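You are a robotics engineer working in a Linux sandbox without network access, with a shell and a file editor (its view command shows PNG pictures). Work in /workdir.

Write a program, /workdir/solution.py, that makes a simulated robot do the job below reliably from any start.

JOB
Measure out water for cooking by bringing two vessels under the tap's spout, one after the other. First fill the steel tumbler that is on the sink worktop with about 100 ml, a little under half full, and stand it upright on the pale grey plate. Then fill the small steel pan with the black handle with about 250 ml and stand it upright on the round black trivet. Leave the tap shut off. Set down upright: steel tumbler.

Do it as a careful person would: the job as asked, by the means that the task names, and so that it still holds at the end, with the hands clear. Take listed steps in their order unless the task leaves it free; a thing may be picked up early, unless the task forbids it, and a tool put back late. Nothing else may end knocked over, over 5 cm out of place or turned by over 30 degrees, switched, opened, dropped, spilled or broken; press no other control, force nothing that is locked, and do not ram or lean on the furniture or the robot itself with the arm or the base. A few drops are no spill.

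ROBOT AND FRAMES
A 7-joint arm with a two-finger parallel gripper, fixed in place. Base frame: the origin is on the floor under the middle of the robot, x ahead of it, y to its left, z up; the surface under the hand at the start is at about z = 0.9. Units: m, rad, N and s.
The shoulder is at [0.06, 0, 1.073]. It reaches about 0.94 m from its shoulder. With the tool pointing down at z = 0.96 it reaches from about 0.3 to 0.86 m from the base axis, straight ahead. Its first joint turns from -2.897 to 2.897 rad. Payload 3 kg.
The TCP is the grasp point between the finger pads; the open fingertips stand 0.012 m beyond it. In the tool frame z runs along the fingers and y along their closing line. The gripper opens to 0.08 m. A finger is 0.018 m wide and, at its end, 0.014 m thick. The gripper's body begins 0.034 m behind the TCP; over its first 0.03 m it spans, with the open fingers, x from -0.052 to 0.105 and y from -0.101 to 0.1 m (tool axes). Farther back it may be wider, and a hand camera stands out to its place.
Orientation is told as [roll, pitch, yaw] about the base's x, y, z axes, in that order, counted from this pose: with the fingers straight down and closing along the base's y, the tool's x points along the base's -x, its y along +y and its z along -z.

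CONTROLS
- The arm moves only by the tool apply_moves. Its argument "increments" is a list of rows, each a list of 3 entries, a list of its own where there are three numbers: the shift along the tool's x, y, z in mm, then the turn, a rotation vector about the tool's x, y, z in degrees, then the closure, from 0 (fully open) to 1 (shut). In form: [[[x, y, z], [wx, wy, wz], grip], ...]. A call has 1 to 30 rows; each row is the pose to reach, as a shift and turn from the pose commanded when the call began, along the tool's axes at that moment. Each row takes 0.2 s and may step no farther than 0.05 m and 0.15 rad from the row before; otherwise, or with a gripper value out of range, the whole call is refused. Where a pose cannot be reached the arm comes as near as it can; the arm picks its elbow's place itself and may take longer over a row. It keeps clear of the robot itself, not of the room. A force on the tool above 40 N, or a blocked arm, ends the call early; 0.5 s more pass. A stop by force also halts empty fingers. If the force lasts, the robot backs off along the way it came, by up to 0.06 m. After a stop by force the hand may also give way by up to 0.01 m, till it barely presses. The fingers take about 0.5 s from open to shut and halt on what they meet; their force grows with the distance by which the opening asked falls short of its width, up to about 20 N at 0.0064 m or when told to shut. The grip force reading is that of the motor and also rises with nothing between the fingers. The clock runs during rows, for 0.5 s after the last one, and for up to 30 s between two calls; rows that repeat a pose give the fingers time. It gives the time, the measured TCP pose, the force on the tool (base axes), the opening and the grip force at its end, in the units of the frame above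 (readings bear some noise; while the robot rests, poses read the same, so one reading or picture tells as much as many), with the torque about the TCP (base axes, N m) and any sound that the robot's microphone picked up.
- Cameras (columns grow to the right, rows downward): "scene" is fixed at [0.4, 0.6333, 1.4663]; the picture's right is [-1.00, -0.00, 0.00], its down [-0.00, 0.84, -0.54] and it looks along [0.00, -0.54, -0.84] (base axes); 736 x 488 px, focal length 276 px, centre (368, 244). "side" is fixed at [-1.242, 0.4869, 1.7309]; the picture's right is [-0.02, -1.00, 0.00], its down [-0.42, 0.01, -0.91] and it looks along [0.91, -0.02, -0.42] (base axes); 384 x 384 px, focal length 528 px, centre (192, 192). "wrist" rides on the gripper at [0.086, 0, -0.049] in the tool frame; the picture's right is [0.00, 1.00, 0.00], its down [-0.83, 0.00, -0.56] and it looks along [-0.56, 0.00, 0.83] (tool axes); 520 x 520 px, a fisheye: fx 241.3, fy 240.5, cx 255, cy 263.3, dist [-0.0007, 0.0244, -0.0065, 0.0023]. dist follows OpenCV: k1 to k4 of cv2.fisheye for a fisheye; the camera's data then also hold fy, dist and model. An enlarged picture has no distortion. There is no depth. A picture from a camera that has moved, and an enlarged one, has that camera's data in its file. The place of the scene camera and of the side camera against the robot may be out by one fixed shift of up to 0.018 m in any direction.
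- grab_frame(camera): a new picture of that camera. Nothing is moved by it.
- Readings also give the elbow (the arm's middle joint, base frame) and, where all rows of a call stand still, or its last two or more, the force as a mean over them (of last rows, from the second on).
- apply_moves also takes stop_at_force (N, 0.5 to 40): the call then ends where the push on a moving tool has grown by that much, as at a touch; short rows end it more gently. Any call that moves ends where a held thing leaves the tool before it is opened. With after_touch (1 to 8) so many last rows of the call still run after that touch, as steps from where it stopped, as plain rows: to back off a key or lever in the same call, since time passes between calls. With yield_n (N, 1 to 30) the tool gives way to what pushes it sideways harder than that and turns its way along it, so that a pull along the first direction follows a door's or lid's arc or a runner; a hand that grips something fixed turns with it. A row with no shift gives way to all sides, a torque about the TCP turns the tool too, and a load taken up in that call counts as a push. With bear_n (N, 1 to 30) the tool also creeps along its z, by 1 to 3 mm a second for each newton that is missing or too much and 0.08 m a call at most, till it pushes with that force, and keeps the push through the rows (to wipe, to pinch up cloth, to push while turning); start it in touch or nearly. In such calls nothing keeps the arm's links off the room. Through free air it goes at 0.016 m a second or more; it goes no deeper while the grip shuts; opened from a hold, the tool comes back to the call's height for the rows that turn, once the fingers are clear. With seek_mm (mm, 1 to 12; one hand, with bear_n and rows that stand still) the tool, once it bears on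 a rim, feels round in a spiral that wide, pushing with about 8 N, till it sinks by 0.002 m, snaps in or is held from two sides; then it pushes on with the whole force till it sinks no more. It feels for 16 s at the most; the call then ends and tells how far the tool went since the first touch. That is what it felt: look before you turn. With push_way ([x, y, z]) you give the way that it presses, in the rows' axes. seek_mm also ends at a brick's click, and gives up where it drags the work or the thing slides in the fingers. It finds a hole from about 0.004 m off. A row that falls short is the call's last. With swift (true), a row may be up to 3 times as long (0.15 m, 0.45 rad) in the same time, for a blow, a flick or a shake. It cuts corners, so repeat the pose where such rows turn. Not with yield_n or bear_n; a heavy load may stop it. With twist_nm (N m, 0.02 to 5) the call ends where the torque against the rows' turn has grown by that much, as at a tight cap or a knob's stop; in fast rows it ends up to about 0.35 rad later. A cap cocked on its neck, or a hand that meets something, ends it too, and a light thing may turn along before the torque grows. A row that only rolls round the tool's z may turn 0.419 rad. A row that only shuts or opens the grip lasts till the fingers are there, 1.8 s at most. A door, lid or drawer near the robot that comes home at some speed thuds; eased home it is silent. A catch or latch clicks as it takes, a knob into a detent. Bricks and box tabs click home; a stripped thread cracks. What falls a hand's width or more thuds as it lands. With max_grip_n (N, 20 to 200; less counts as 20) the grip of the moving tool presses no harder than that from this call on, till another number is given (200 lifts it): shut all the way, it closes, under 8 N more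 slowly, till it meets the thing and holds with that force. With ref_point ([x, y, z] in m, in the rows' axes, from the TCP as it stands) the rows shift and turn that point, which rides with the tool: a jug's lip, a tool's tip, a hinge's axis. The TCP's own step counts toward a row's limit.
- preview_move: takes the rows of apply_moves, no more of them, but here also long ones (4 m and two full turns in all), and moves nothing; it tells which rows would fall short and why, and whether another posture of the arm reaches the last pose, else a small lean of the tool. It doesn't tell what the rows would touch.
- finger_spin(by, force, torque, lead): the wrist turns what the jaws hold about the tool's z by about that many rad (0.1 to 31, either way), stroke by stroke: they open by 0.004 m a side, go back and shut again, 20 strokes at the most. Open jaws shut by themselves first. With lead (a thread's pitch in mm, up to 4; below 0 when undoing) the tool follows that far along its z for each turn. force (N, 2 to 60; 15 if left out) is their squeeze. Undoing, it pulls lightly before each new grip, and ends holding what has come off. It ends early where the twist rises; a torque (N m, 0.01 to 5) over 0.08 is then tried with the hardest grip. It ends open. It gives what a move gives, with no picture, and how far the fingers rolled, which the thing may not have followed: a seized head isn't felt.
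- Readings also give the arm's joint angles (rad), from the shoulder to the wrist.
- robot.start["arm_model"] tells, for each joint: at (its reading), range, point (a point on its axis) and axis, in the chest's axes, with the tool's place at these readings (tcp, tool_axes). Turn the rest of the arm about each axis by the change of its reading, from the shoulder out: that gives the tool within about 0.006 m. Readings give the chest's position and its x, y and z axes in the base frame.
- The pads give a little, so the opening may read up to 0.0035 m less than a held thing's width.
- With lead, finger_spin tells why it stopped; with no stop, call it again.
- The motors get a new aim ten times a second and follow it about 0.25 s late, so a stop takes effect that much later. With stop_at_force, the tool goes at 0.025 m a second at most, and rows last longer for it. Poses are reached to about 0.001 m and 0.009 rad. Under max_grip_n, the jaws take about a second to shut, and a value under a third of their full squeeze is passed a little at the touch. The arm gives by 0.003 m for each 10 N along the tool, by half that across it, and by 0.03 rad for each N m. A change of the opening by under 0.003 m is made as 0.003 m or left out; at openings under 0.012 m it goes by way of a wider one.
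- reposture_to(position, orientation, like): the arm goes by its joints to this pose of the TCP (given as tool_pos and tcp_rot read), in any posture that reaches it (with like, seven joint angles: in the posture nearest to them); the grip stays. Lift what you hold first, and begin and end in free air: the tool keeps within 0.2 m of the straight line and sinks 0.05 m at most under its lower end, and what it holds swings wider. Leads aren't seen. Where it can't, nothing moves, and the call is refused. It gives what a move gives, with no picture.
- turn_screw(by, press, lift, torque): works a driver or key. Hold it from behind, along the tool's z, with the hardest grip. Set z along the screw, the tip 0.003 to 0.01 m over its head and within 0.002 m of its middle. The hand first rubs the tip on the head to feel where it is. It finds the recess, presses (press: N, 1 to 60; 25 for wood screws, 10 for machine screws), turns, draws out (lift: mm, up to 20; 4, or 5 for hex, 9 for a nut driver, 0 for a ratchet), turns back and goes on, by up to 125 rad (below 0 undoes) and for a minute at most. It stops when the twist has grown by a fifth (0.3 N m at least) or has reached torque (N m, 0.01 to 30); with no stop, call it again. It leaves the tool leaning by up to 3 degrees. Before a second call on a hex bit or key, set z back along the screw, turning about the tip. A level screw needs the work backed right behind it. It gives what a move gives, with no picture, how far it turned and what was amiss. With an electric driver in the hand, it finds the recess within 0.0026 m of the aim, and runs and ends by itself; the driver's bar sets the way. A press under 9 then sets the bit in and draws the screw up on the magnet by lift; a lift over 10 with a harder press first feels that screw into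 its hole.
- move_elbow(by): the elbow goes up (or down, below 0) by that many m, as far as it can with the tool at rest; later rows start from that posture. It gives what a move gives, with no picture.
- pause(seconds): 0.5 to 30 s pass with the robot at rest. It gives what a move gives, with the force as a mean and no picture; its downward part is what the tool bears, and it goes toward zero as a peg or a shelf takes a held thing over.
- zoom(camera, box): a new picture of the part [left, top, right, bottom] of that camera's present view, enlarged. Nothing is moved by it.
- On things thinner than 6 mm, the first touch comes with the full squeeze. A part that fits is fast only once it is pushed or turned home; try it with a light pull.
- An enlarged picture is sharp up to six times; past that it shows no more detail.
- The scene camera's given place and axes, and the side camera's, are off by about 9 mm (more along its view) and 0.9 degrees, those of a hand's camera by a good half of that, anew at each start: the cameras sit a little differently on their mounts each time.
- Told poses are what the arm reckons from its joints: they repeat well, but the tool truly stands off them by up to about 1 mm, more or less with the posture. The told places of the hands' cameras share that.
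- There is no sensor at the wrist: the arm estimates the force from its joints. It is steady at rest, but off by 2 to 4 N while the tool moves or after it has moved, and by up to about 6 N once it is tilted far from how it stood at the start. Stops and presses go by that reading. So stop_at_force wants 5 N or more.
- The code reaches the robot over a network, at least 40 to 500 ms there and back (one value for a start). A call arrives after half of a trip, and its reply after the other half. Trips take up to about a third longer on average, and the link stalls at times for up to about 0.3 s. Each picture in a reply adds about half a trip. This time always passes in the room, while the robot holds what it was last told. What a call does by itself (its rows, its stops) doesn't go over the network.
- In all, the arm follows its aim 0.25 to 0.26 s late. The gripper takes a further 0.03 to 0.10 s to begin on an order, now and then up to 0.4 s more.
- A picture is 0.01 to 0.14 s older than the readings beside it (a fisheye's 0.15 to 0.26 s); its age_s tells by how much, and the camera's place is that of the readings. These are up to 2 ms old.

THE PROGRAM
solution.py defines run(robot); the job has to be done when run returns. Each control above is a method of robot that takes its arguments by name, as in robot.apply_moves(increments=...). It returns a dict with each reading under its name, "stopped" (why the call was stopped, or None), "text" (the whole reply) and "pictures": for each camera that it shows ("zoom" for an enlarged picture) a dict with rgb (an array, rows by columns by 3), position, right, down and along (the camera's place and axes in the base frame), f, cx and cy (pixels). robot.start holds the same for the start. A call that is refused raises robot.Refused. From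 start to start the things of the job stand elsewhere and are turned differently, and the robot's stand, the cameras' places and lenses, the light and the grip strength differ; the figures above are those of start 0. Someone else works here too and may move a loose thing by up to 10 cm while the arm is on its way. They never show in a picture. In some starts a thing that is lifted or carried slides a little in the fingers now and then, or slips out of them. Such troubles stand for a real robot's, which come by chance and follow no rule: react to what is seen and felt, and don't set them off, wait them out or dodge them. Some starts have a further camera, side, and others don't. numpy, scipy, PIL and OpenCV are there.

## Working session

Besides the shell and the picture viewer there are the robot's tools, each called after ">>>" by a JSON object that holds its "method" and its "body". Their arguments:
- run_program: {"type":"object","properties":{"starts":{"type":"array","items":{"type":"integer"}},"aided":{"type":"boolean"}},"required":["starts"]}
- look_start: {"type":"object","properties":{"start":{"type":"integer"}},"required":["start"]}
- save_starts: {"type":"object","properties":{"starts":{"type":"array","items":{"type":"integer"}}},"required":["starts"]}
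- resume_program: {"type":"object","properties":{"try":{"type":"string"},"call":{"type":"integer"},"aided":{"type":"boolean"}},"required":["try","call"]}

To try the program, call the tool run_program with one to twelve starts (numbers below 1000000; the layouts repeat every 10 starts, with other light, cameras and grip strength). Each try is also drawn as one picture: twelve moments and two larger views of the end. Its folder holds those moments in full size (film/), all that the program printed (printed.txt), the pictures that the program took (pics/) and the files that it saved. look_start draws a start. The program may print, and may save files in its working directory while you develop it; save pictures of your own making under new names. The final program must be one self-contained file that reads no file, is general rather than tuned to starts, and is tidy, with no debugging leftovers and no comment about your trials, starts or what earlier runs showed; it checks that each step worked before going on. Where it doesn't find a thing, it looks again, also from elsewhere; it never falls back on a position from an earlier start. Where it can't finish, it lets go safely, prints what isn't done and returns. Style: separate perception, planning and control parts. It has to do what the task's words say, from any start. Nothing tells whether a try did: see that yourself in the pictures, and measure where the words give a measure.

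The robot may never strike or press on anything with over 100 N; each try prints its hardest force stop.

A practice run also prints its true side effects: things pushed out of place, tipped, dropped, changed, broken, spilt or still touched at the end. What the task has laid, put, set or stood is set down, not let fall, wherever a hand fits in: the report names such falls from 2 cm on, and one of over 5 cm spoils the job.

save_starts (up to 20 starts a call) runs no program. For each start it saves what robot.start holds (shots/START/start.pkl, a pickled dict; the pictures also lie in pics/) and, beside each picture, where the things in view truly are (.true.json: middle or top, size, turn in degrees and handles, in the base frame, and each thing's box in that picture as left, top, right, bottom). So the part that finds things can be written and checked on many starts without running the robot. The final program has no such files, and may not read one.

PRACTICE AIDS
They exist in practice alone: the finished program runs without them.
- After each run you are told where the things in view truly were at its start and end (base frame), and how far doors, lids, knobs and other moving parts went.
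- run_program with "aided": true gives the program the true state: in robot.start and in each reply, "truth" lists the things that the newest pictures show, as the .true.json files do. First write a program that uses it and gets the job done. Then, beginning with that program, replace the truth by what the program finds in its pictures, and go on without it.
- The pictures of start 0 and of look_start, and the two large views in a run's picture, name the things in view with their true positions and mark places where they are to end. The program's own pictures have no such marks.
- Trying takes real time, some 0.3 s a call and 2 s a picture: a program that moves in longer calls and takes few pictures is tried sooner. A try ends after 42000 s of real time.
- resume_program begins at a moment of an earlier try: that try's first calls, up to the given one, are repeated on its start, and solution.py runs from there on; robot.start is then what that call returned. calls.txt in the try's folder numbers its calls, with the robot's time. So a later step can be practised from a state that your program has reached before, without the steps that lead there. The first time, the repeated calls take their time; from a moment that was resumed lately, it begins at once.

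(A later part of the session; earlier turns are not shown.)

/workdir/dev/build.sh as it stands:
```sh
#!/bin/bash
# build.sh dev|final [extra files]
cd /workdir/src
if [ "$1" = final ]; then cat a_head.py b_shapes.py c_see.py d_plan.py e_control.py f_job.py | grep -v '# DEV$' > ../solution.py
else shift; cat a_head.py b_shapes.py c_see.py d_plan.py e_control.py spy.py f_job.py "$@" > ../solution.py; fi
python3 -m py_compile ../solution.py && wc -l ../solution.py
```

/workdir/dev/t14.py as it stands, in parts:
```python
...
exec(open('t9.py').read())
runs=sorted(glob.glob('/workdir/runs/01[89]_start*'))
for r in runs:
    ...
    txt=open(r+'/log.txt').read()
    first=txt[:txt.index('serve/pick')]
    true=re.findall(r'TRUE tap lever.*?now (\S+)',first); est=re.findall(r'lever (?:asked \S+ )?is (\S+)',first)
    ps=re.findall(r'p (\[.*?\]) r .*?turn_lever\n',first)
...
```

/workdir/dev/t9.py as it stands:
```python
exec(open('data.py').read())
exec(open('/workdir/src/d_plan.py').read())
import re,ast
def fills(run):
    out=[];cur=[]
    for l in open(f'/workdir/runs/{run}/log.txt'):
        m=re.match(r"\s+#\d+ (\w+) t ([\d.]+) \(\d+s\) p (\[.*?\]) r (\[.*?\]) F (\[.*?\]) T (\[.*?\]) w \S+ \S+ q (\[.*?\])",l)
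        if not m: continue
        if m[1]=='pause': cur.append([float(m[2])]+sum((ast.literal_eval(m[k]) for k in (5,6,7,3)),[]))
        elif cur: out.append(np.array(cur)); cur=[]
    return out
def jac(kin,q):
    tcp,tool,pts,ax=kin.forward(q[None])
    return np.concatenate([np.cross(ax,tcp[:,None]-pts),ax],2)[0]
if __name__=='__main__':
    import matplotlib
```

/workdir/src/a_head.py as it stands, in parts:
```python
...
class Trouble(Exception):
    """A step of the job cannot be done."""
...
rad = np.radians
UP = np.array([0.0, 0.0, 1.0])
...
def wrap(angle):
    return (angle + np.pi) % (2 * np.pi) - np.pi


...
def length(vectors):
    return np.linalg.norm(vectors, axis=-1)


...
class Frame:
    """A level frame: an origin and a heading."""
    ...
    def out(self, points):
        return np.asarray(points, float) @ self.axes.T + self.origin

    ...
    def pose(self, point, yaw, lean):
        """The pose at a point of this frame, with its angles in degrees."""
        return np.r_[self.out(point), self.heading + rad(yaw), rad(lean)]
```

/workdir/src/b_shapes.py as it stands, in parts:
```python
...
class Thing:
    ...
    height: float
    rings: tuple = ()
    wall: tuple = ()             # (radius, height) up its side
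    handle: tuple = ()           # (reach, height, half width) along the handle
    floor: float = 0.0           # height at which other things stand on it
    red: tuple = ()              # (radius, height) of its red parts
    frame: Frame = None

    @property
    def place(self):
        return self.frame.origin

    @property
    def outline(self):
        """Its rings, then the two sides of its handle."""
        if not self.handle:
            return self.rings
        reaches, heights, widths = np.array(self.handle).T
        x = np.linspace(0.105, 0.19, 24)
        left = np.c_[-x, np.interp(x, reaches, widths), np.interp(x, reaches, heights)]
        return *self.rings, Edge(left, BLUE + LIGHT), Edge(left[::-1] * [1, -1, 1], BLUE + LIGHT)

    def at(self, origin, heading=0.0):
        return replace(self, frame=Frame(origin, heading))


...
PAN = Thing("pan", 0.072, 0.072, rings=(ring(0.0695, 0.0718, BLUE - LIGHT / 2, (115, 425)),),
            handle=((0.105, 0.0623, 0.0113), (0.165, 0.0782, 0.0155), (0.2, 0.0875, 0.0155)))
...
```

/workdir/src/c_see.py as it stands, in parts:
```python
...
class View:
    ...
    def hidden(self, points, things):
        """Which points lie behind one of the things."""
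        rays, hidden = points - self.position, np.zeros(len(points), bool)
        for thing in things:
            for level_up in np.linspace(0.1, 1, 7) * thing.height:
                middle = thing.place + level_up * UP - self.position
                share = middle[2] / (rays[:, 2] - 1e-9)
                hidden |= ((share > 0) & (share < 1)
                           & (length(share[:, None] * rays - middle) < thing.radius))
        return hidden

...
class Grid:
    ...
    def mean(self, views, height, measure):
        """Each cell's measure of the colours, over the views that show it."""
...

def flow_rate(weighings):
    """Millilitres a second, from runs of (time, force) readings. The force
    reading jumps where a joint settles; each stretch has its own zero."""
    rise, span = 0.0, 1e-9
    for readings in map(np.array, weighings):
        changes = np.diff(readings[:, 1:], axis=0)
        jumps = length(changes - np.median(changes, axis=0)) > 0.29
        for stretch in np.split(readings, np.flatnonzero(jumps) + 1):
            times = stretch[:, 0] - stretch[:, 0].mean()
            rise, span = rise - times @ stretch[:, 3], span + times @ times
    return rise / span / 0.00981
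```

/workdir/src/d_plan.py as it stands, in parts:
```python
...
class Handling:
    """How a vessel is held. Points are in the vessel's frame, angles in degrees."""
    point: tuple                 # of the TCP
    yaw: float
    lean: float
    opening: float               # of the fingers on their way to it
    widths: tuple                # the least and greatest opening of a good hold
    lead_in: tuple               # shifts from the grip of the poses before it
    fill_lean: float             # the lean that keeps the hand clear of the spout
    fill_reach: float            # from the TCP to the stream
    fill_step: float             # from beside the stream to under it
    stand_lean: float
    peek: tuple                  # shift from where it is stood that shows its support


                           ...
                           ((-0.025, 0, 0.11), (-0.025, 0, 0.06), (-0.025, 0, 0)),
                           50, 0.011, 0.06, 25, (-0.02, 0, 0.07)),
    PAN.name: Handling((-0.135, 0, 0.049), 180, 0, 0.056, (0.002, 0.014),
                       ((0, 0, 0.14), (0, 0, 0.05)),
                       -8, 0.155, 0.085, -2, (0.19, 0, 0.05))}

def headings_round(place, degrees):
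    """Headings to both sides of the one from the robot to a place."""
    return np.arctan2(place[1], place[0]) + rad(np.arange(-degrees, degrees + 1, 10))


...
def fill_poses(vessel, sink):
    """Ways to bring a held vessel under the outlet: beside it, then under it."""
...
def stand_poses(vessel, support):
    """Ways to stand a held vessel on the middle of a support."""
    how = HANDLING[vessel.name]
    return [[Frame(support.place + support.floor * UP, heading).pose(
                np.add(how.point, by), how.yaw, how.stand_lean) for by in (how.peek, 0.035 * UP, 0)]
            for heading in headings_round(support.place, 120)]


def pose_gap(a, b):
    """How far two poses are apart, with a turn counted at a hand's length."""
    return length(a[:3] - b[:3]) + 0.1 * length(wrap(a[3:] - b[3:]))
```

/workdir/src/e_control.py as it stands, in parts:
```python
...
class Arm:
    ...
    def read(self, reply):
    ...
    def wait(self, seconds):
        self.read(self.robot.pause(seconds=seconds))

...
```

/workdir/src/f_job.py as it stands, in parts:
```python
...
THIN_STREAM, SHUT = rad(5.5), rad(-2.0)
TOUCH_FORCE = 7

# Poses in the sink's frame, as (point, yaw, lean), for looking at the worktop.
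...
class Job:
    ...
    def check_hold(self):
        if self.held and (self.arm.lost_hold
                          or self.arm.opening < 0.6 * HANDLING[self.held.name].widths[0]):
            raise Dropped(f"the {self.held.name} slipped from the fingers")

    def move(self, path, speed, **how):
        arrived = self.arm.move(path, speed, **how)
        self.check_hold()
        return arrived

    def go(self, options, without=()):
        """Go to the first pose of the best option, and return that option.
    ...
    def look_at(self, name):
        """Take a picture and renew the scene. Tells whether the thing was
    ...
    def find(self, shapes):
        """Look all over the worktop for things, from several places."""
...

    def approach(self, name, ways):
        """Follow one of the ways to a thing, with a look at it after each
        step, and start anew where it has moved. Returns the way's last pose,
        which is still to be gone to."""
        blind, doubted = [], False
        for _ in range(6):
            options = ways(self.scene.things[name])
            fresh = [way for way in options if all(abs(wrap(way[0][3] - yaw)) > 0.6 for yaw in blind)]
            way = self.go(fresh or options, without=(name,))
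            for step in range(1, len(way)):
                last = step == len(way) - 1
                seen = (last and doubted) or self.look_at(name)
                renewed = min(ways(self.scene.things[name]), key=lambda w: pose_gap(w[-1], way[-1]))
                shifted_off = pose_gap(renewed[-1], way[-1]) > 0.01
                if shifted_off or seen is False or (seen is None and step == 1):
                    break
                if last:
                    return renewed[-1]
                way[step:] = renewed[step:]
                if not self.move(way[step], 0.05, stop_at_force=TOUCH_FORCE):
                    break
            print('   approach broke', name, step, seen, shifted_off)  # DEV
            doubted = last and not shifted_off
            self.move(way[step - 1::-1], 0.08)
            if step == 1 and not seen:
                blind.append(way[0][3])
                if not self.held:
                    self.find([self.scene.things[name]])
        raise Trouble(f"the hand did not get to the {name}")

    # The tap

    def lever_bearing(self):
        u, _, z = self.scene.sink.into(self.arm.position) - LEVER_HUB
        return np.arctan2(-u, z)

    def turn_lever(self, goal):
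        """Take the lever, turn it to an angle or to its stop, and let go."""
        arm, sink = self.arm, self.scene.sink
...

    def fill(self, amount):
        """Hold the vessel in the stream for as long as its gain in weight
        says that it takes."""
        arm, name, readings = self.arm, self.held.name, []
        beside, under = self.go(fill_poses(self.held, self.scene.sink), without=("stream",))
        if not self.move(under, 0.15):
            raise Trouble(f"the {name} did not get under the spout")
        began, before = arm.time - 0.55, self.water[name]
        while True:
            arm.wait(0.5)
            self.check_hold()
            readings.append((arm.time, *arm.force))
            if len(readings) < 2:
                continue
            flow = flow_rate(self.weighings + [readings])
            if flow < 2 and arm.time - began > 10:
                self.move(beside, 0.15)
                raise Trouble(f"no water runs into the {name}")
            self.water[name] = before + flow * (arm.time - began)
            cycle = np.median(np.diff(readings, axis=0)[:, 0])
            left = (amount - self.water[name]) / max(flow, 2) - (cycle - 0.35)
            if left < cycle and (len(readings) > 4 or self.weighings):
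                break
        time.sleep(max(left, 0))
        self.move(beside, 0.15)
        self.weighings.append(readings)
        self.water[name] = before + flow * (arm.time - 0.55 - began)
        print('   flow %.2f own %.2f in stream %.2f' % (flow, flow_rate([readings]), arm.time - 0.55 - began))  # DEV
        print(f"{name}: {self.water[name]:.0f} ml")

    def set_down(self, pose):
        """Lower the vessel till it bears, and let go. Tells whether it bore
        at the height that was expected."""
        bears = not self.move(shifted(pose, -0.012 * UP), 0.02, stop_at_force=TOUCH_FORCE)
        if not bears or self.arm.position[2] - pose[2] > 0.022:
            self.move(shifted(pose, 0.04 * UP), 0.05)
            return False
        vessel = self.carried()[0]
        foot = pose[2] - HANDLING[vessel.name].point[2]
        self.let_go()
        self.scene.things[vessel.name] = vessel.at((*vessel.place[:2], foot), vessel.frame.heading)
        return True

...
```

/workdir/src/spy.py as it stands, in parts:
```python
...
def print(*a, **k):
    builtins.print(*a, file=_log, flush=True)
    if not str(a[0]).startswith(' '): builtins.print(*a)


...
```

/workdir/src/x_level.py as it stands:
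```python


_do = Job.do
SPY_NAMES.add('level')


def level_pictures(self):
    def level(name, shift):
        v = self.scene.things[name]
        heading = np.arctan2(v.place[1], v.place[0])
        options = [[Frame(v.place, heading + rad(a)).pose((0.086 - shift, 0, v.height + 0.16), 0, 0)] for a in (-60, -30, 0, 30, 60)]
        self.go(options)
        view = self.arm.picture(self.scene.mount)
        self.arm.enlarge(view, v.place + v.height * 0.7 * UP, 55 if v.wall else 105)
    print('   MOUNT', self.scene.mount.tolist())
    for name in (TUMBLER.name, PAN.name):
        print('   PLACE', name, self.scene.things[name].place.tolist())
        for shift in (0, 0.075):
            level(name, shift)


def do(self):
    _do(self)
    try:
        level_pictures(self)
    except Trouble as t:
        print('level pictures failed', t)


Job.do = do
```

```bash
cd /workdir/src; python3 - <<'E'
def sub(f,old,new):
    s=open(f).read(); assert s.count(old)==1,(f,old,s.count(old)); open(f,'w').write(s.replace(old,new))
def between(f,a,b,new):
    s=open(f).read(); i=s.index(a); j=s.index(b,i) if b else len(s); open(f,'w').write(s[:i]+new+s[j:])

sub('b_shapes.py','''    def at(self, origin, heading=0.0):''','''    @property
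    def discs(self):
        """The middles and radii of level discs that fill it."""
        discs = [(0, 0, z, self.radius) for z in np.linspace(0.1, 1, 7) * self.height]
        if self.handle:
            reaches, heights, widths = np.array(self.handle).T
            discs += [(-x, 0, np.interp(x, reaches, heights), np.interp(x, reaches, widths) + 0.003)
                      for x in np.arange(self.radius, reaches[-1], 0.008)]
        discs = np.array(discs)
        return self.frame.out(discs[:, :3]), discs[:, 3]

    def at(self, origin, heading=0.0):''')
sub('b_shapes.py','''LEDGE =''','''LEVER_PLAY = rad(1.0)            # no water comes up to this angle
TAP_FLOW = 93.0                  # ml/s for each rad past it, to within about a tenth
LEDGE =''')
between('c_see.py','''        for thing in things:
            for level_up''','''        return hidden''','''        for middles, radii in (thing.discs for thing in things):
            middles = (middles - self.position)[:, None]
            share = middles[..., 2] / (rays[:, 2] - 1e-9)
            misses = length(share[..., None] * rays - middles)
            hidden |= ((share > 0) & (share < 1) & (misses < radii[:, None])).any(0)
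''')
between('c_see.py','def flow_rate(',None,'''def weighed_flow(weighings):
    """Millilitres a second, and their likely error, from runs of (time, force)
    readings. The force reading jumps now and then; each stretch between two
    jumps has its own zero."""
    runs = [np.array(run) for run in weighings if len(run) > 1]
    if not runs:
        return 0.0, np.inf
    steps = [np.diff(run[:, 1:], axis=0) for run in runs]
    usual = np.median(np.concatenate(steps), axis=0) * UP
    wobbles = [length(step - usual) for step in steps]
    noise = max(np.median(np.concatenate(wobbles)) / 2.2, 0.05)
    rise, span = 0.0, 1e-9
    for run, wobble in zip(runs, wobbles):
        for stretch in np.split(run, np.flatnonzero(wobble > 5.8 * noise) + 1):
            times = stretch[:, 0] - stretch[:, 0].mean()
            rise, span = rise - times @ stretch[:, 3], span + times @ times
    return rise / span / WEIGHT_OF_ML, noise / span ** 0.5 / WEIGHT_OF_ML


def likely_flow(lever, weighed, error):
    """The flow by the lever's angle and by weight, each as far as it is sure."""
    expected = TAP_FLOW * (lever - LEVER_PLAY)
    return expected + (weighed - expected) / (1 + (error / (0.08 * expected)) ** 2)
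''')
sub('b_shapes.py','''LEDGE =''','''WEIGHT_OF_ML = 0.00981
LEDGE =''')
between('f_job.py','''    def fill(self, amount):''','''    def set_down(''','''    def fill(self, amount):
        """Hold the vessel in the stream, weighing it, till it has its amount."""
        arm, name, readings = self.arm, self.held.name, []
        beside, under = self.go(fill_poses(self.held, self.scene.sink), without=("stream",))
        if not self.move(under, 0.15):
            raise Trouble(f"the {name} did not get under the spout")
        began, before = arm.time, self.water[name]
        self.weighings.append(readings)
        cycle, left = 0.0, np.inf
        while left > cycle:
            arm.wait(WEIGHING_TIME)
            self.check_hold()
            readings.append((arm.time, *arm.force))
            flow = likely_flow(self.lever, *weighed_flow(self.weighings))
            own, error = weighed_flow([readings])
            if len(readings) > 5 and own + 3 * error < 0.4 * TAP_FLOW * (self.lever - LEVER_PLAY):
                self.move(beside, 0.15)
                raise Trouble(f"no water runs into the {name}")
            cycle = (arm.time - began) / len(readings)
            way_out = cycle - WEIGHING_TIME + 0.9
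            left = (amount - before) / flow - (arm.time - began) - way_out
        time.sleep(max(left, 0))
        self.move(beside, 0.15)
        self.water[name] = before + flow * (arm.time - began)
        print('   flow %.2f own %.2f +- %.2f lever %.2f in stream %.2f' % (flow, own, error, TAP_FLOW * (self.lever - LEVER_PLAY), arm.time - began))  # DEV
        print(f"{name}: {self.water[name]:.0f} ml")

''')
sub('f_job.py','TOUCH_FORCE = 7\n','TOUCH_FORCE, WEIGHING_TIME = 7, 1.0\n')
sub('d_plan.py','''    peek: tuple                  # shift from where it is stood that shows its support''','''    peeks: tuple                 # shifts from where it is stood that show its support''')
sub('d_plan.py','25, (-0.02, 0, 0.07)),','25, ((-0.02, 0, 0.07),)),')
sub('d_plan.py','-2, (0.19, 0, 0.05))}','-2, ((0.2, 0.11, 0.05), (0.2, -0.11, 0.05)))}')
sub('d_plan.py','''for by in (how.peek, 0.035 * UP, 0)]
            for heading in headings_round(support.place, 120)]''','''for by in (peek, 0.035 * UP, 0)]
            for peek in how.peeks for heading in headings_round(support.place, 120)]''')
E
cd ../dev; cat > t15.py <<'E'
__name__='x'
exec(open('t9.py').read())
runs=sorted(glob.glob('/workdir/runs/01[89]_start*'))
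for r in runs:
    run=r.split('/')[-1]
    txt=open(r+'/log.txt').read()
    first=txt[:txt.index('serve/pick')]
    est=rad(float(re.findall(r'lever (?:asked \S+ )?is (\S+)',first)[-1]))
    fs=[f[:,:4] for f in fills(run)]
    a=weighed_flow(fs[:1]); b=weighed_flow(fs)
    print(run,'prior %.2f'%(TAP_FLOW*(est-LEVER_PLAY)),'tumbler %.2f +- %.2f -> %.2f'%(*a,likely_flow(est,*a)),'all %.2f +- %.2f -> %.2f'%(*b,likely_flow(est,*b)),' ratio %.2f'%(likely_flow(est,*b)/likely_flow(est,*a)))
E
python3 t15.py; grep -h "serve/fill$" ../runs/019_start3[1-4]/log.txt | grep -B1 "apply" | cut -c1-40 | head -40
```

```text
018_start20 prior 7.79 tumbler 8.06 +- 0.89 -> 7.88 all 7.26 +- 0.18 -> 7.30  ratio 0.93
018_start27 prior 6.82 tumbler 7.95 +- 0.66 -> 7.28 all 6.53 +- 0.20 -> 6.56  ratio 0.90
019_start31 prior 7.79 tumbler 7.88 +- 2.23 -> 7.80 all 8.40 +- 0.27 -> 8.31  ratio 1.07
019_start32 prior 7.47 tumbler 7.44 +- 1.77 -> 7.46 all 7.29 +- 0.11 -> 7.29  ratio 0.98
019_start33 prior 6.98 tumbler 8.25 +- 0.68 -> 7.49 all 7.29 +- 0.15 -> 7.27  ratio 0.97
019_start34 prior 6.65 tumbler 6.32 +- 0.36 -> 6.42 all 6.99 +- 0.10 -> 6.98  ratio 1.09
019_start35 prior 6.82 tumbler 3.44 +- 1.67 -> 6.49 all 3.44 +- 1.67 -> 6.49  ratio 1.00
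019_start36 prior 6.82 tumbler 6.07 +- 1.06 -> 6.66 all 6.44 +- 0.22 -> 6.50  ratio 0.98
019_start38 prior 7.79 tumbler 8.55 +- 0.52 -> 8.24 all 8.66 +- 0.13 -> 8.62  ratio 1.05
019_start39 prior 6.98 tumbler 6.68 +- 0.38 -> 6.77 all 6.13 +- 0.07 -> 6.15  ratio 0.91
  #40 apply t 84.5 (181s) p [0.5902, -0.
--
  #45 pause t 90.3 (217s) p [0.5901, -0.
  #46 apply t 92.0 (232s) p [0.5445, -0.
  #72 apply t 144.7 (678s) p [0.5199, -0
--
  #93 pause t 169.2 (813s) p [0.5199, -0
  #94 apply t 172.0 (829s) p [0.4777, 0.
  #42 apply t 91.8 (192s) p [0.6239, 0.2
--
  #48 pause t 99.3 (234s) p [0.6237, 0.2
  #49 apply t 101.6 (260s) p [0.6085, 0.
  #68 apply t 143.4 (713s) p [0.4738, 0.
--
  #93 pause t 174.9 (903s) p [0.4732, 0.
  #94 apply t 178.0 (918s) p [0.3871, 0.
  #41 apply t 82.0 (168s) p [0.5884, -0.
--
  #51 pause t 92.6 (234s) p [0.5886, -0.
  #52 apply t 94.3 (247s) p [0.5303, -0.
  #70 apply t 130.9 (522s) p [0.5212, -0
--
  #101 pause t 163.7 (745s) p [0.5212, -
  #102 apply t 165.4 (757s) p [0.4774, -
  #36 apply t 79.3 (176s) p [0.5832, 0.3
--
  #48 pause t 93.6 (247s) p [0.5833, 0.3
  #49 apply t 95.5 (265s) p [0.5415, 0.2
  #84 apply t 177.7 (703s) p [0.4411, 0.
--
  #112 pause t 211.0 (903s) p [0.4406, 0
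  #113 apply t 213.7 (917s) p [0.3581, 0
```

```bash
cd /workdir/src; cat > ../dev/ed.py <<'E'
def sub(f,old,new):
    s=open(f).read(); assert s.count(old)==1,(f,old,s.count(old)); open(f,'w').write(s.replace(old,new))
def between(f,a,b,new):
    s=open(f).read(); i=s.index(a); j=s.index(b,i) if b else len(s); open(f,'w').write(s[:i]+new+s[j:])
E
python3 - <<'E'
exec(open('../dev/ed.py').read())
sub('f_job.py','way_out = cycle - WEIGHING_TIME + 0.9','way_out = cycle - WEIGHING_TIME + 1.0')
sub('f_job.py','''                seen = (last and doubted) or self.look_at(name)
''','''                seen = self.look_at(name) or (last and doubted) or None
''') if 0 else None
between('f_job.py','''    def approach(self, name, ways):''','''    # The tap''','''    def approach(self, name, ways):
        """Follow one of the ways to a thing, with a look at it before each
        step, and start anew where it has moved or is not seen. Returns the
        way's last pose, which is still to be gone to."""
        blind, doubted = [], False
        for _ in range(6):
            options = ways(self.scene.things[name])
            fresh = [way for way in options if all(abs(wrap(way[0][3] - b)) > 0.6 for b in blind)]
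            way = self.go(fresh or options, without=(name,))
            for step in range(1, len(way)):
                last = step == len(way) - 1
                seen = self.look_at(name)
                missing = seen is False or (seen is None and step == 1)
                excused = doubted if last else self.held and len(blind) > 1
                renewed = min(ways(self.scene.things[name]), key=lambda w: pose_gap(w[-1], way[-1]))
                if len(way) == 3:  # DEV
                    pass  # DEV
                moved = pose_gap(renewed[-1], way[-1]) > 0.01
                if moved or (missing and not excused):
                    break
                if last:
                    return renewed[-1]
                way[step:] = renewed[step:]
                if not self.move(way[step], 0.05, stop_at_force=TOUCH_FORCE):
                    break
            print('   approach broke', name, step, seen, moved)  # DEV
            doubted = last and not moved
            self.move(way[step - 1::-1], 0.08)
            if step == 1 and missing:
                blind.append(way[0][3])
                if not self.held:
                    self.find([self.scene.things[name]])
        raise Trouble(f"the hand did not get to the {name}")

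''')
sub('f_job.py','''                if len(way) == 3:  # DEV
                    pass  # DEV
''','')
between('x_level.py','        options =','        self.go','''        options = [[Frame(v.place, heading + rad(a)).pose((0.086 - shift, 0, v.height + h), 0, 0)] for a in range(-120, 121, 30)]
''')
sub('x_level.py','def level(name, shift):','def level(name, shift, h):')
sub('x_level.py','55 if v.wall else 105','55 if v.wall else 85')
sub('x_level.py','''        for shift in (0, 0.075):
            level(name, shift)''','''        for shift, h in ((0.01, 0.16), (0.075, 0.16)) if name != PAN.name else ((0.03, 0.17), (0.17, 0.11)):
            level(name, shift, h)''')
E
../dev/build.sh dev x_level.py; grep -n "def stand\b" -A6 f_job.py
```

```text
1322 ../solution.py
263:    def stand(self, support):
264-        for _ in range(3):
265-            if self.set_down(self.approach(support, lambda thing: stand_poses(self.held, thing))):
266-                return
267-        raise Trouble(f"the {self.held.name} did not come to stand on the {support}")
268-
269-    def serve(self, vessel, amount, support):
```

>>> {"method": "run_program", "body": {"starts": [35,39,40,41,42,43,44,46,47,48], "aided": true}}

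```text
start 35: the program ran to its end; ended at 240 s after 124 calls; force stops 0; side effects: none; picture: runs/020_start35/film.png
truly, at the start (base frame, m): steel tumbler middle [0.433, 0.595, 0.947], turned 133.0 degrees; side plate middle [0.261, 0.658, 0.911], turned -45.0 degrees; milk pan middle [0.27, 0.402, 0.949], turned -135.0 degrees; trivet middle [0.003, 0.535, 0.909], turned 32.0 degrees; tap spout middle [0.706, 0.369, 1.172], turned to 0.0 degrees (shut 0.0, open 60.0)
truly, at the end (base frame, m): steel tumbler middle [0.264, 0.656, 0.952], turned 177.0 degrees; side plate middle [0.261, 0.658, 0.911], turned -45.0 degrees; milk pan middle [-0.059, 0.573, 0.967], turned 150.0 degrees; trivet middle [0.003, 0.535, 0.909], turned 32.0 degrees; tongs middle [-0.363, 0.614, 0.915], turned 115.0 degrees
truly, parts that move: tap spout turns from 0 (shut) to 60 (open) degrees: 0 at the start, 0 to 0 on the way, 0 at the end; tap lever turns from 0 (shut) to 40 (open) degrees: 0 at the start, 0 to 5.9 on the way, 0 at the end; mixer speed dial turns from 0 (shut) to 120 (open) degrees: 0 at the start, 0 to 0 on the way, 0 at the end; crockery unit drawer slides from 0 (shut) to 475 (open) mm: 0 at the start, 0 to 0 on the way, 0 at the end
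steel tumbler: 100 ml
pan: 251 ml
Done: both vessels are filled and stand in their places, and the tap is shut

start 39: the program ran to its end; ended at 233 s after 121 calls; force stops 0; side effects: none; picture: runs/020_start39/film.png
truly, at the start (base frame, m): steel tumbler middle [0.67, 0.102, 0.947], turned -151.0 degrees; side plate middle [0.604, 0.333, 0.911], turned -91.0 degrees; milk pan middle [0.425, 0.093, 0.949], turned 180.0 degrees; trivet middle [0.376, 0.336, 0.909], turned 78.0 degrees; tap spout middle [0.71, -0.239, 1.172], turned to 0.0 degrees (shut 0.0, open 60.0)
truly, at the end (base frame, m): steel tumbler middle [0.605, 0.333, 0.952], turned -140.0 degrees; side plate middle [0.604, 0.333, 0.911], turned -91.0 degrees; milk pan middle [0.361, 0.408, 0.967], turned 102.0 degrees; trivet middle [0.376, 0.336, 0.909], turned 78.0 degrees; tongs middle [0.128, 0.691, 0.915], turned 70.0 degrees
truly, parts that move: tap spout turns from 0 (shut) to 60 (open) degrees: 0 at the start, 0 to 0 on the way, 0 at the end; tap lever turns from 0 (shut) to 40 (open) degrees: 0 at the start, 0 to 5.8 on the way, -0 at the end; mixer speed dial turns from 0 (shut) to 120 (open) degrees: 0 at the start, 0 to 0 on the way, 0 at the end; mixer drive turns from 0 (shut) to 180 (open) degrees: 0 at the start, 0 to 0 on the way, 0 at the end; crockery unit drawer slides from 0 (shut) to 475 (open) mm: 0 at the start, 0 to 0 on the way, 0 at the end
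steel tumbler: 100 ml
pan: 250 ml
Done: both vessels are filled and stand in their places, and the tap is shut

start 40: the program ran to its end; ended at 252 s after 135 calls; force stops 0; side effects: none; picture: runs/020_start40/film.png
truly, at the start (base frame, m): steel tumbler middle [0.403, 0.591, 0.947], turned -50.0 degrees; side plate middle [0.218, 0.697, 0.911], turned 38.0 degrees; milk pan middle [0.27, 0.402, 0.949], turned -135.0 degrees; trivet middle [0.062, 0.52, 0.909], turned -58.0 degrees; tap spout middle [0.706, 0.369, 1.172], turned to 0.0 degrees (shut 0.0, open 60.0)
truly, at the end (base frame, m): steel tumbler middle [0.22, 0.695, 0.952], turned 78.0 degrees; side plate middle [0.218, 0.697, 0.911], turned 38.0 degrees; milk pan middle [0.004, 0.573, 0.967], turned 143.0 degrees; trivet middle [0.062, 0.52, 0.909], turned -58.0 degrees; tongs middle [-0.362, 0.614, 0.915], turned 115.0 degrees; mixer speed dial middle [0.012, 0.903, 0.985], turned to 0.0 degrees (shut 0.0, open 120.0); ladle middle [-0.244, 0.718, 0.944], turned 127.0 degrees
truly, parts that move: tap spout turns from 0 (shut) to 60 (open) degrees: 0 at the start, 0 to 0 on the way, 0 at the end; tap lever turns from 0 (shut) to 40 (open) degrees: 0 at the start, 0 to 5.4 on the way, 0 at the end; mixer speed dial turns from 0 (shut) to 120 (open) degrees: 0 at the start, 0 to 0 on the way, 0 at the end; crockery unit drawer slides from 0 (shut) to 475 (open) mm: 0 at the start, 0 to 0 on the way, 0 at the end
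steel tumbler: 100 ml
pan: 251 ml
Done: both vessels are filled and stand in their places, and the tap is shut

start 41: the program ran to its end; ended at 251 s after 140 calls; force stops 0; side effects: none; picture: runs/020_start41/film.png
truly, at the start (base frame, m): steel tumbler middle [0.646, 0.099, 0.947], turned -148.0 degrees; side plate middle [0.6, 0.33, 0.911], turned -90.0 degrees; milk pan middle [0.425, 0.143, 0.949], turned 180.0 degrees; trivet middle [0.375, 0.385, 0.909], turned -99.0 degrees; tap spout middle [0.71, -0.189, 1.172], turned to 0.0 degrees (shut 0.0, open 60.0); washing-up liquid middle [0.79, 0.21, 1.012], turned -90.0 degrees; sponge middle [0.785, 0.1, 0.918]; plug middle [0.782, -0.02, 0.916], turned -90.0 degrees
truly, at the end (base frame, m): steel tumbler middle [0.599, 0.328, 0.952], turned -138.0 degrees; side plate middle [0.6, 0.33, 0.911], turned -90.0 degrees; milk pan middle [0.311, 0.417, 0.967], turned 156.0 degrees; trivet middle [0.375, 0.385, 0.909], turned -99.0 degrees; mixer speed dial middle [0.597, 0.68, 0.985], turned to 0.0 degrees (shut 0.0, open 120.0); ladle middle [0.285, 0.73, 0.944], turned 82.0 degrees
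truly, parts that move: tap spout turns from 0 (shut) to 60 (open) degrees: 0 at the start, 0 to 0 on the way, 0 at the end; tap lever turns from 0 (shut) to 40 (open) degrees: 0 at the start, 0 to 5.9 on the way, -0 at the end; mixer speed dial turns from 0 (shut) to 120 (open) degrees: 0 at the start, 0 to 0 on the way, 0 at the end; mixer drive turns from 0 (shut) to 180 (open) degrees: 0 at the start, 0 to 0 on the way, 0 at the end
steel tumbler: 100 ml
pan: 251 ml
Done: both vessels are filled and stand in their places, and the tap is shut

start 42: the program ran to its end; ended at 243 s after 127 calls; force stops 0; side effects: none; picture: runs/020_start42/film.png
truly, at the start (base frame, m): steel tumbler middle [0.451, 0.516, 0.947], turned -142.0 degrees; side plate middle [0.261, 0.658, 0.911], turned -45.0 degrees; milk pan middle [0.27, 0.402, 0.949], turned -135.0 degrees; trivet middle [0.009, 0.558, 0.909], turned 162.0 degrees; tap spout middle [0.706, 0.369, 1.172], turned to 0.0 degrees (shut 0.0, open 60.0)
truly, at the end (base frame, m): steel tumbler middle [0.264, 0.658, 0.952], turned -133.0 degrees; side plate middle [0.261, 0.658, 0.911], turned -45.0 degrees; milk pan middle [-0.067, 0.534, 0.967], turned -160.0 degrees; trivet middle [0.009, 0.558, 0.909], turned 162.0 degrees; tongs middle [-0.363, 0.614, 0.915], turned 115.0 degrees; mixer speed dial middle [0.012, 0.903, 0.985], turned to 0.0 degrees (shut 0.0, open 120.0)
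truly, parts that move: tap spout turns from 0 (shut) to 60 (open) degrees: 0 at the start, 0 to 0 on the way, 0 at the end; tap lever turns from 0 (shut) to 40 (open) degrees: 0 at the start, 0 to 6.5 on the way, -0 at the end; mixer speed dial turns from 0 (shut) to 120 (open) degrees: 0 at the start, 0 to 0 on the way, 0 at the end; crockery unit drawer slides from 0 (shut) to 475 (open) mm: 0 at the start, 0 to 0 on the way, 0 at the end
steel tumbler: 100 ml
pan: 250 ml
Done: both vessels are filled and stand in their places, and the tap is shut

start 43: the program ran to its end; ended at 280 s after 124 calls; force stops 0; side effects: none; picture: runs/020_start43/film.png
truly, at the start (base frame, m): steel tumbler middle [0.653, 0.079, 0.947], turned -28.0 degrees; side plate middle [0.6, 0.28, 0.911], turned -90.0 degrees; milk pan middle [0.425, 0.093, 0.949], turned 180.0 degrees; trivet middle [0.386, 0.377, 0.909], turned -2.0 degrees
truly, at the end (base frame, m): steel tumbler middle [0.601, 0.276, 0.952], turned -31.0 degrees; side plate middle [0.6, 0.28, 0.911], turned -90.0 degrees; milk pan middle [0.325, 0.424, 0.967], turned 145.0 degrees; trivet middle [0.386, 0.377, 0.909], turned -3.0 degrees; tongs middle [0.128, 0.691, 0.915], turned 70.0 degrees; ladle middle [0.285, 0.68, 0.944], turned 82.0 degrees; mixer speed dial middle [0.597, 0.63, 0.985], turned to 0.0 degrees (shut 0.0, open 120.0); mixer jar middle [0.69, 0.605, 1.153], turned -90.0 degrees
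truly, parts that move: tap spout turns from 0 (shut) to 60 (open) degrees: 0 at the start, 0 to 0 on the way, 0 at the end; tap lever turns from 0 (shut) to 40 (open) degrees: 0 at the start, 0 to 6.4 on the way, 0 at the end; mixer speed dial turns from 0 (shut) to 120 (open) degrees: 0 at the start, 0 to 0 on the way, 0 at the end; mixer drive turns from 0 (shut) to 180 (open) degrees: 0 at the start, 0 to 0 on the way, 0 at the end; crockery unit drawer slides from 0 (shut) to 475 (open) mm: 0 at the start, 0 to 0 on the way, 0 at the end
steel tumbler: 106 ml
pan: 250 ml
Done: both vessels are filled and stand in their places, and the tap is shut

start 44: the program ran to its end; ended at 254 s after 120 calls; force stops 0; side effects: none; picture: runs/020_start44/film.png
truly, at the start (base frame, m): steel tumbler middle [0.341, 0.62, 0.947], turned 131.0 degrees; side plate middle [0.212, 0.733, 0.911], turned -46.0 degrees; milk pan middle [0.234, 0.437, 0.949], turned -135.0 degrees; trivet middle [0.017, 0.591, 0.909], turned -130.0 degrees
truly, at the end (base frame, m): steel tumbler middle [0.21, 0.731, 0.952], turned -165.0 degrees; side plate middle [0.212, 0.733, 0.911], turned -46.0 degrees; milk pan middle [-0.054, 0.571, 0.967], turned -162.0 degrees; trivet middle [0.017, 0.591, 0.909], turned -130.0 degrees; mixer speed dial middle [-0.024, 0.939, 0.985], turned to 0.0 degrees (shut 0.0, open 120.0); ladle middle [-0.28, 0.753, 0.944], turned 127.0 degrees; tongs middle [-0.398, 0.65, 0.915], turned 115.0 degrees; mixer jar middle [0.06, 0.986, 1.153], turned -45.0 degrees; mixer drive middle [0.042, 1.004, 1.046], turned to 0.0 degrees (shut 0.0, open 180.0); mixer middle [0.042, 1.004, 0.975], turned -45.0 degrees
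truly, parts that move: tap spout turns from 0 (shut) to 60 (open) degrees: 0 at the start, 0 to 0 on the way, 0 at the end; tap lever turns from 0 (shut) to 40 (open) degrees: 0 at the start, 0 to 5.5 on the way, -0 at the end; mixer speed dial turns from 0 (shut) to 120 (open) degrees: 0 at the start, 0 to 0 on the way, 0 at the end; mixer drive turns from 0 (shut) to 180 (open) degrees: 0 at the start, 0 to 0 on the way, 0 at the end; crockery unit drawer slides from 0 (shut) to 475 (open) mm: 0 at the start, 0 to 0 on the way, 0 at the end
steel tumbler: 100 ml
pan: 250 ml
Done: both vessels are filled and stand in their places, and the tap is shut

start 46: the program ran to its end; ended at 284 s after 117 calls; force stops 0; side effects: none; picture: runs/020_start46/film.png
truly, at the start (base frame, m): steel tumbler middle [0.481, 0.621, 0.947], turned 46.0 degrees; side plate middle [0.291, 0.719, 0.911], turned 145.0 degrees; milk pan middle [0.305, 0.437, 0.949], turned -135.0 degrees; trivet middle [0.069, 0.554, 0.909], turned -48.0 degrees
truly, at the end (base frame, m): steel tumbler middle [0.291, 0.717, 0.952], turned 60.0 degrees; side plate middle [0.291, 0.719, 0.911], turned 145.0 degrees; milk pan middle [0.0, 0.53, 0.967], turned -157.0 degrees; trivet middle [0.069, 0.554, 0.909], turned -48.0 degrees; washing-up liquid middle [0.516, 0.742, 1.012], turned -45.0 degrees; dish-wash bar middle [0.378, 0.887, 0.915], turned -37.0 degrees; steel soap dish middle [0.378, 0.887, 0.907], turned -45.0 degrees; sponge middle [0.59, 0.662, 0.918]; plug middle [0.673, 0.574, 0.916], turned -45.0 degrees
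truly, parts that move: tap spout turns from 0 (shut) to 60 (open) degrees: 0 at the start, 0 to 0 on the way, 0 at the end; tap lever turns from 0 (shut) to 40 (open) degrees: 0 at the start, 0 to 7.6 on the way, 0.5 at the end; mixer speed dial turns from 0 (shut) to 120 (open) degrees: 0 at the start, 0 to 0 on the way, 0 at the end; crockery unit drawer slides from 0 (shut) to 475 (open) mm: 0 at the start, 0 to 0 on the way, 0 at the end
steel tumbler: 100 ml
pan: 249 ml
level pictures failed no clear way for the arm
Done: both vessels are filled and stand in their places, and the tap is shut

start 47: the program ran to its end; ended at 249 s after 130 calls; force stops 0; side effects: none; picture: runs/020_start47/film.png
truly, at the start (base frame, m): steel tumbler middle [0.694, 0.105, 0.947], turned 179.0 degrees; side plate middle [0.578, 0.341, 0.911], turned -65.0 degrees; milk pan middle [0.49, 0.086, 0.949], turned 5.0 degrees; trivet middle [0.336, 0.377, 0.909], turned 2.0 degrees; tap spout middle [0.71, -0.239, 1.172], turned to 0.0 degrees (shut 0.0, open 60.0)
truly, at the end (base frame, m): steel tumbler middle [0.575, 0.361, 0.952], turned -112.0 degrees; side plate middle [0.578, 0.341, 0.911], turned -65.0 degrees; milk pan middle [0.32, 0.449, 0.967], turned 108.0 degrees; trivet middle [0.336, 0.377, 0.909], turned 2.0 degrees; tongs middle [0.128, 0.691, 0.915], turned 70.0 degrees; ladle middle [0.285, 0.68, 0.944], turned 82.0 degrees; mixer speed dial middle [0.597, 0.63, 0.985], turned to 0.0 degrees (shut 0.0, open 120.0)
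truly, parts that move: tap spout turns from 0 (shut) to 60 (open) degrees: 0 at the start, 0 to 0 on the way, 0 at the end; tap lever turns from 0 (shut) to 40 (open) degrees: 0 at the start, 0 to 5.7 on the way, -0 at the end; mixer speed dial turns from 0 (shut) to 120 (open) degrees: 0 at the start, 0 to 0 on the way, 0 at the end; crockery unit drawer slides from 0 (shut) to 475 (open) mm: 0 at the start, 0 to 0 on the way, 0 at the end; mixer drive turns from 0 (shut) to 180 (open) degrees: 0 at the start, 0 to 0 on the way, 0 at the end
steel tumbler: 100 ml
pan: 250 ml
Done: both vessels are filled and stand in their places, and the tap is shut

start 48: the program ran to its end; ended at 240 s after 116 calls; force stops 0; side effects: none; picture: runs/020_start48/film.png
truly, at the start (base frame, m): steel tumbler middle [0.45, 0.646, 0.947], turned 96.0 degrees; side plate middle [0.262, 0.728, 0.911], turned -45.0 degrees; milk pan middle [0.27, 0.473, 0.949], turned -135.0 degrees; trivet middle [0.021, 0.61, 0.909], turned -122.0 degrees; tap spout middle [0.706, 0.44, 1.172], turned to 0.0 degrees (shut 0.0, open 60.0)
truly, at the end (base frame, m): steel tumbler middle [0.263, 0.727, 0.952], turned 141.0 degrees; side plate middle [0.262, 0.728, 0.911], turned -45.0 degrees; milk pan middle [-0.05, 0.591, 0.967], turned -161.0 degrees; trivet middle [0.021, 0.61, 0.909], turned -122.0 degrees; washing-up liquid middle [0.481, 0.778, 1.012], turned -45.0 degrees; sponge middle [0.555, 0.697, 0.918]; dish-wash bar middle [0.343, 0.923, 0.915], turned -37.0 degrees; steel soap dish middle [0.343, 0.923, 0.907], turned -45.0 degrees; plug middle [0.638, 0.609, 0.916], turned -45.0 degrees
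truly, parts that move: tap spout turns from 0 (shut) to 60 (open) degrees: 0 at the start, 0 to 0 on the way, 0 at the end; tap lever turns from 0 (shut) to 40 (open) degrees: 0 at the start, 0 to 5.6 on the way, 0 at the end; mixer speed dial turns from 0 (shut) to 120 (open) degrees: 0 at the start, 0 to 0 on the way, 0 at the end; crockery unit drawer slides from 0 (shut) to 475 (open) mm: 0 at the start, 0 to 0 on the way, 0 at the end
steel tumbler: 100 ml
pan: 250 ml
level pictures failed no clear way for the arm
Done: both vessels are filled and stand in their places, and the tap is shut
```

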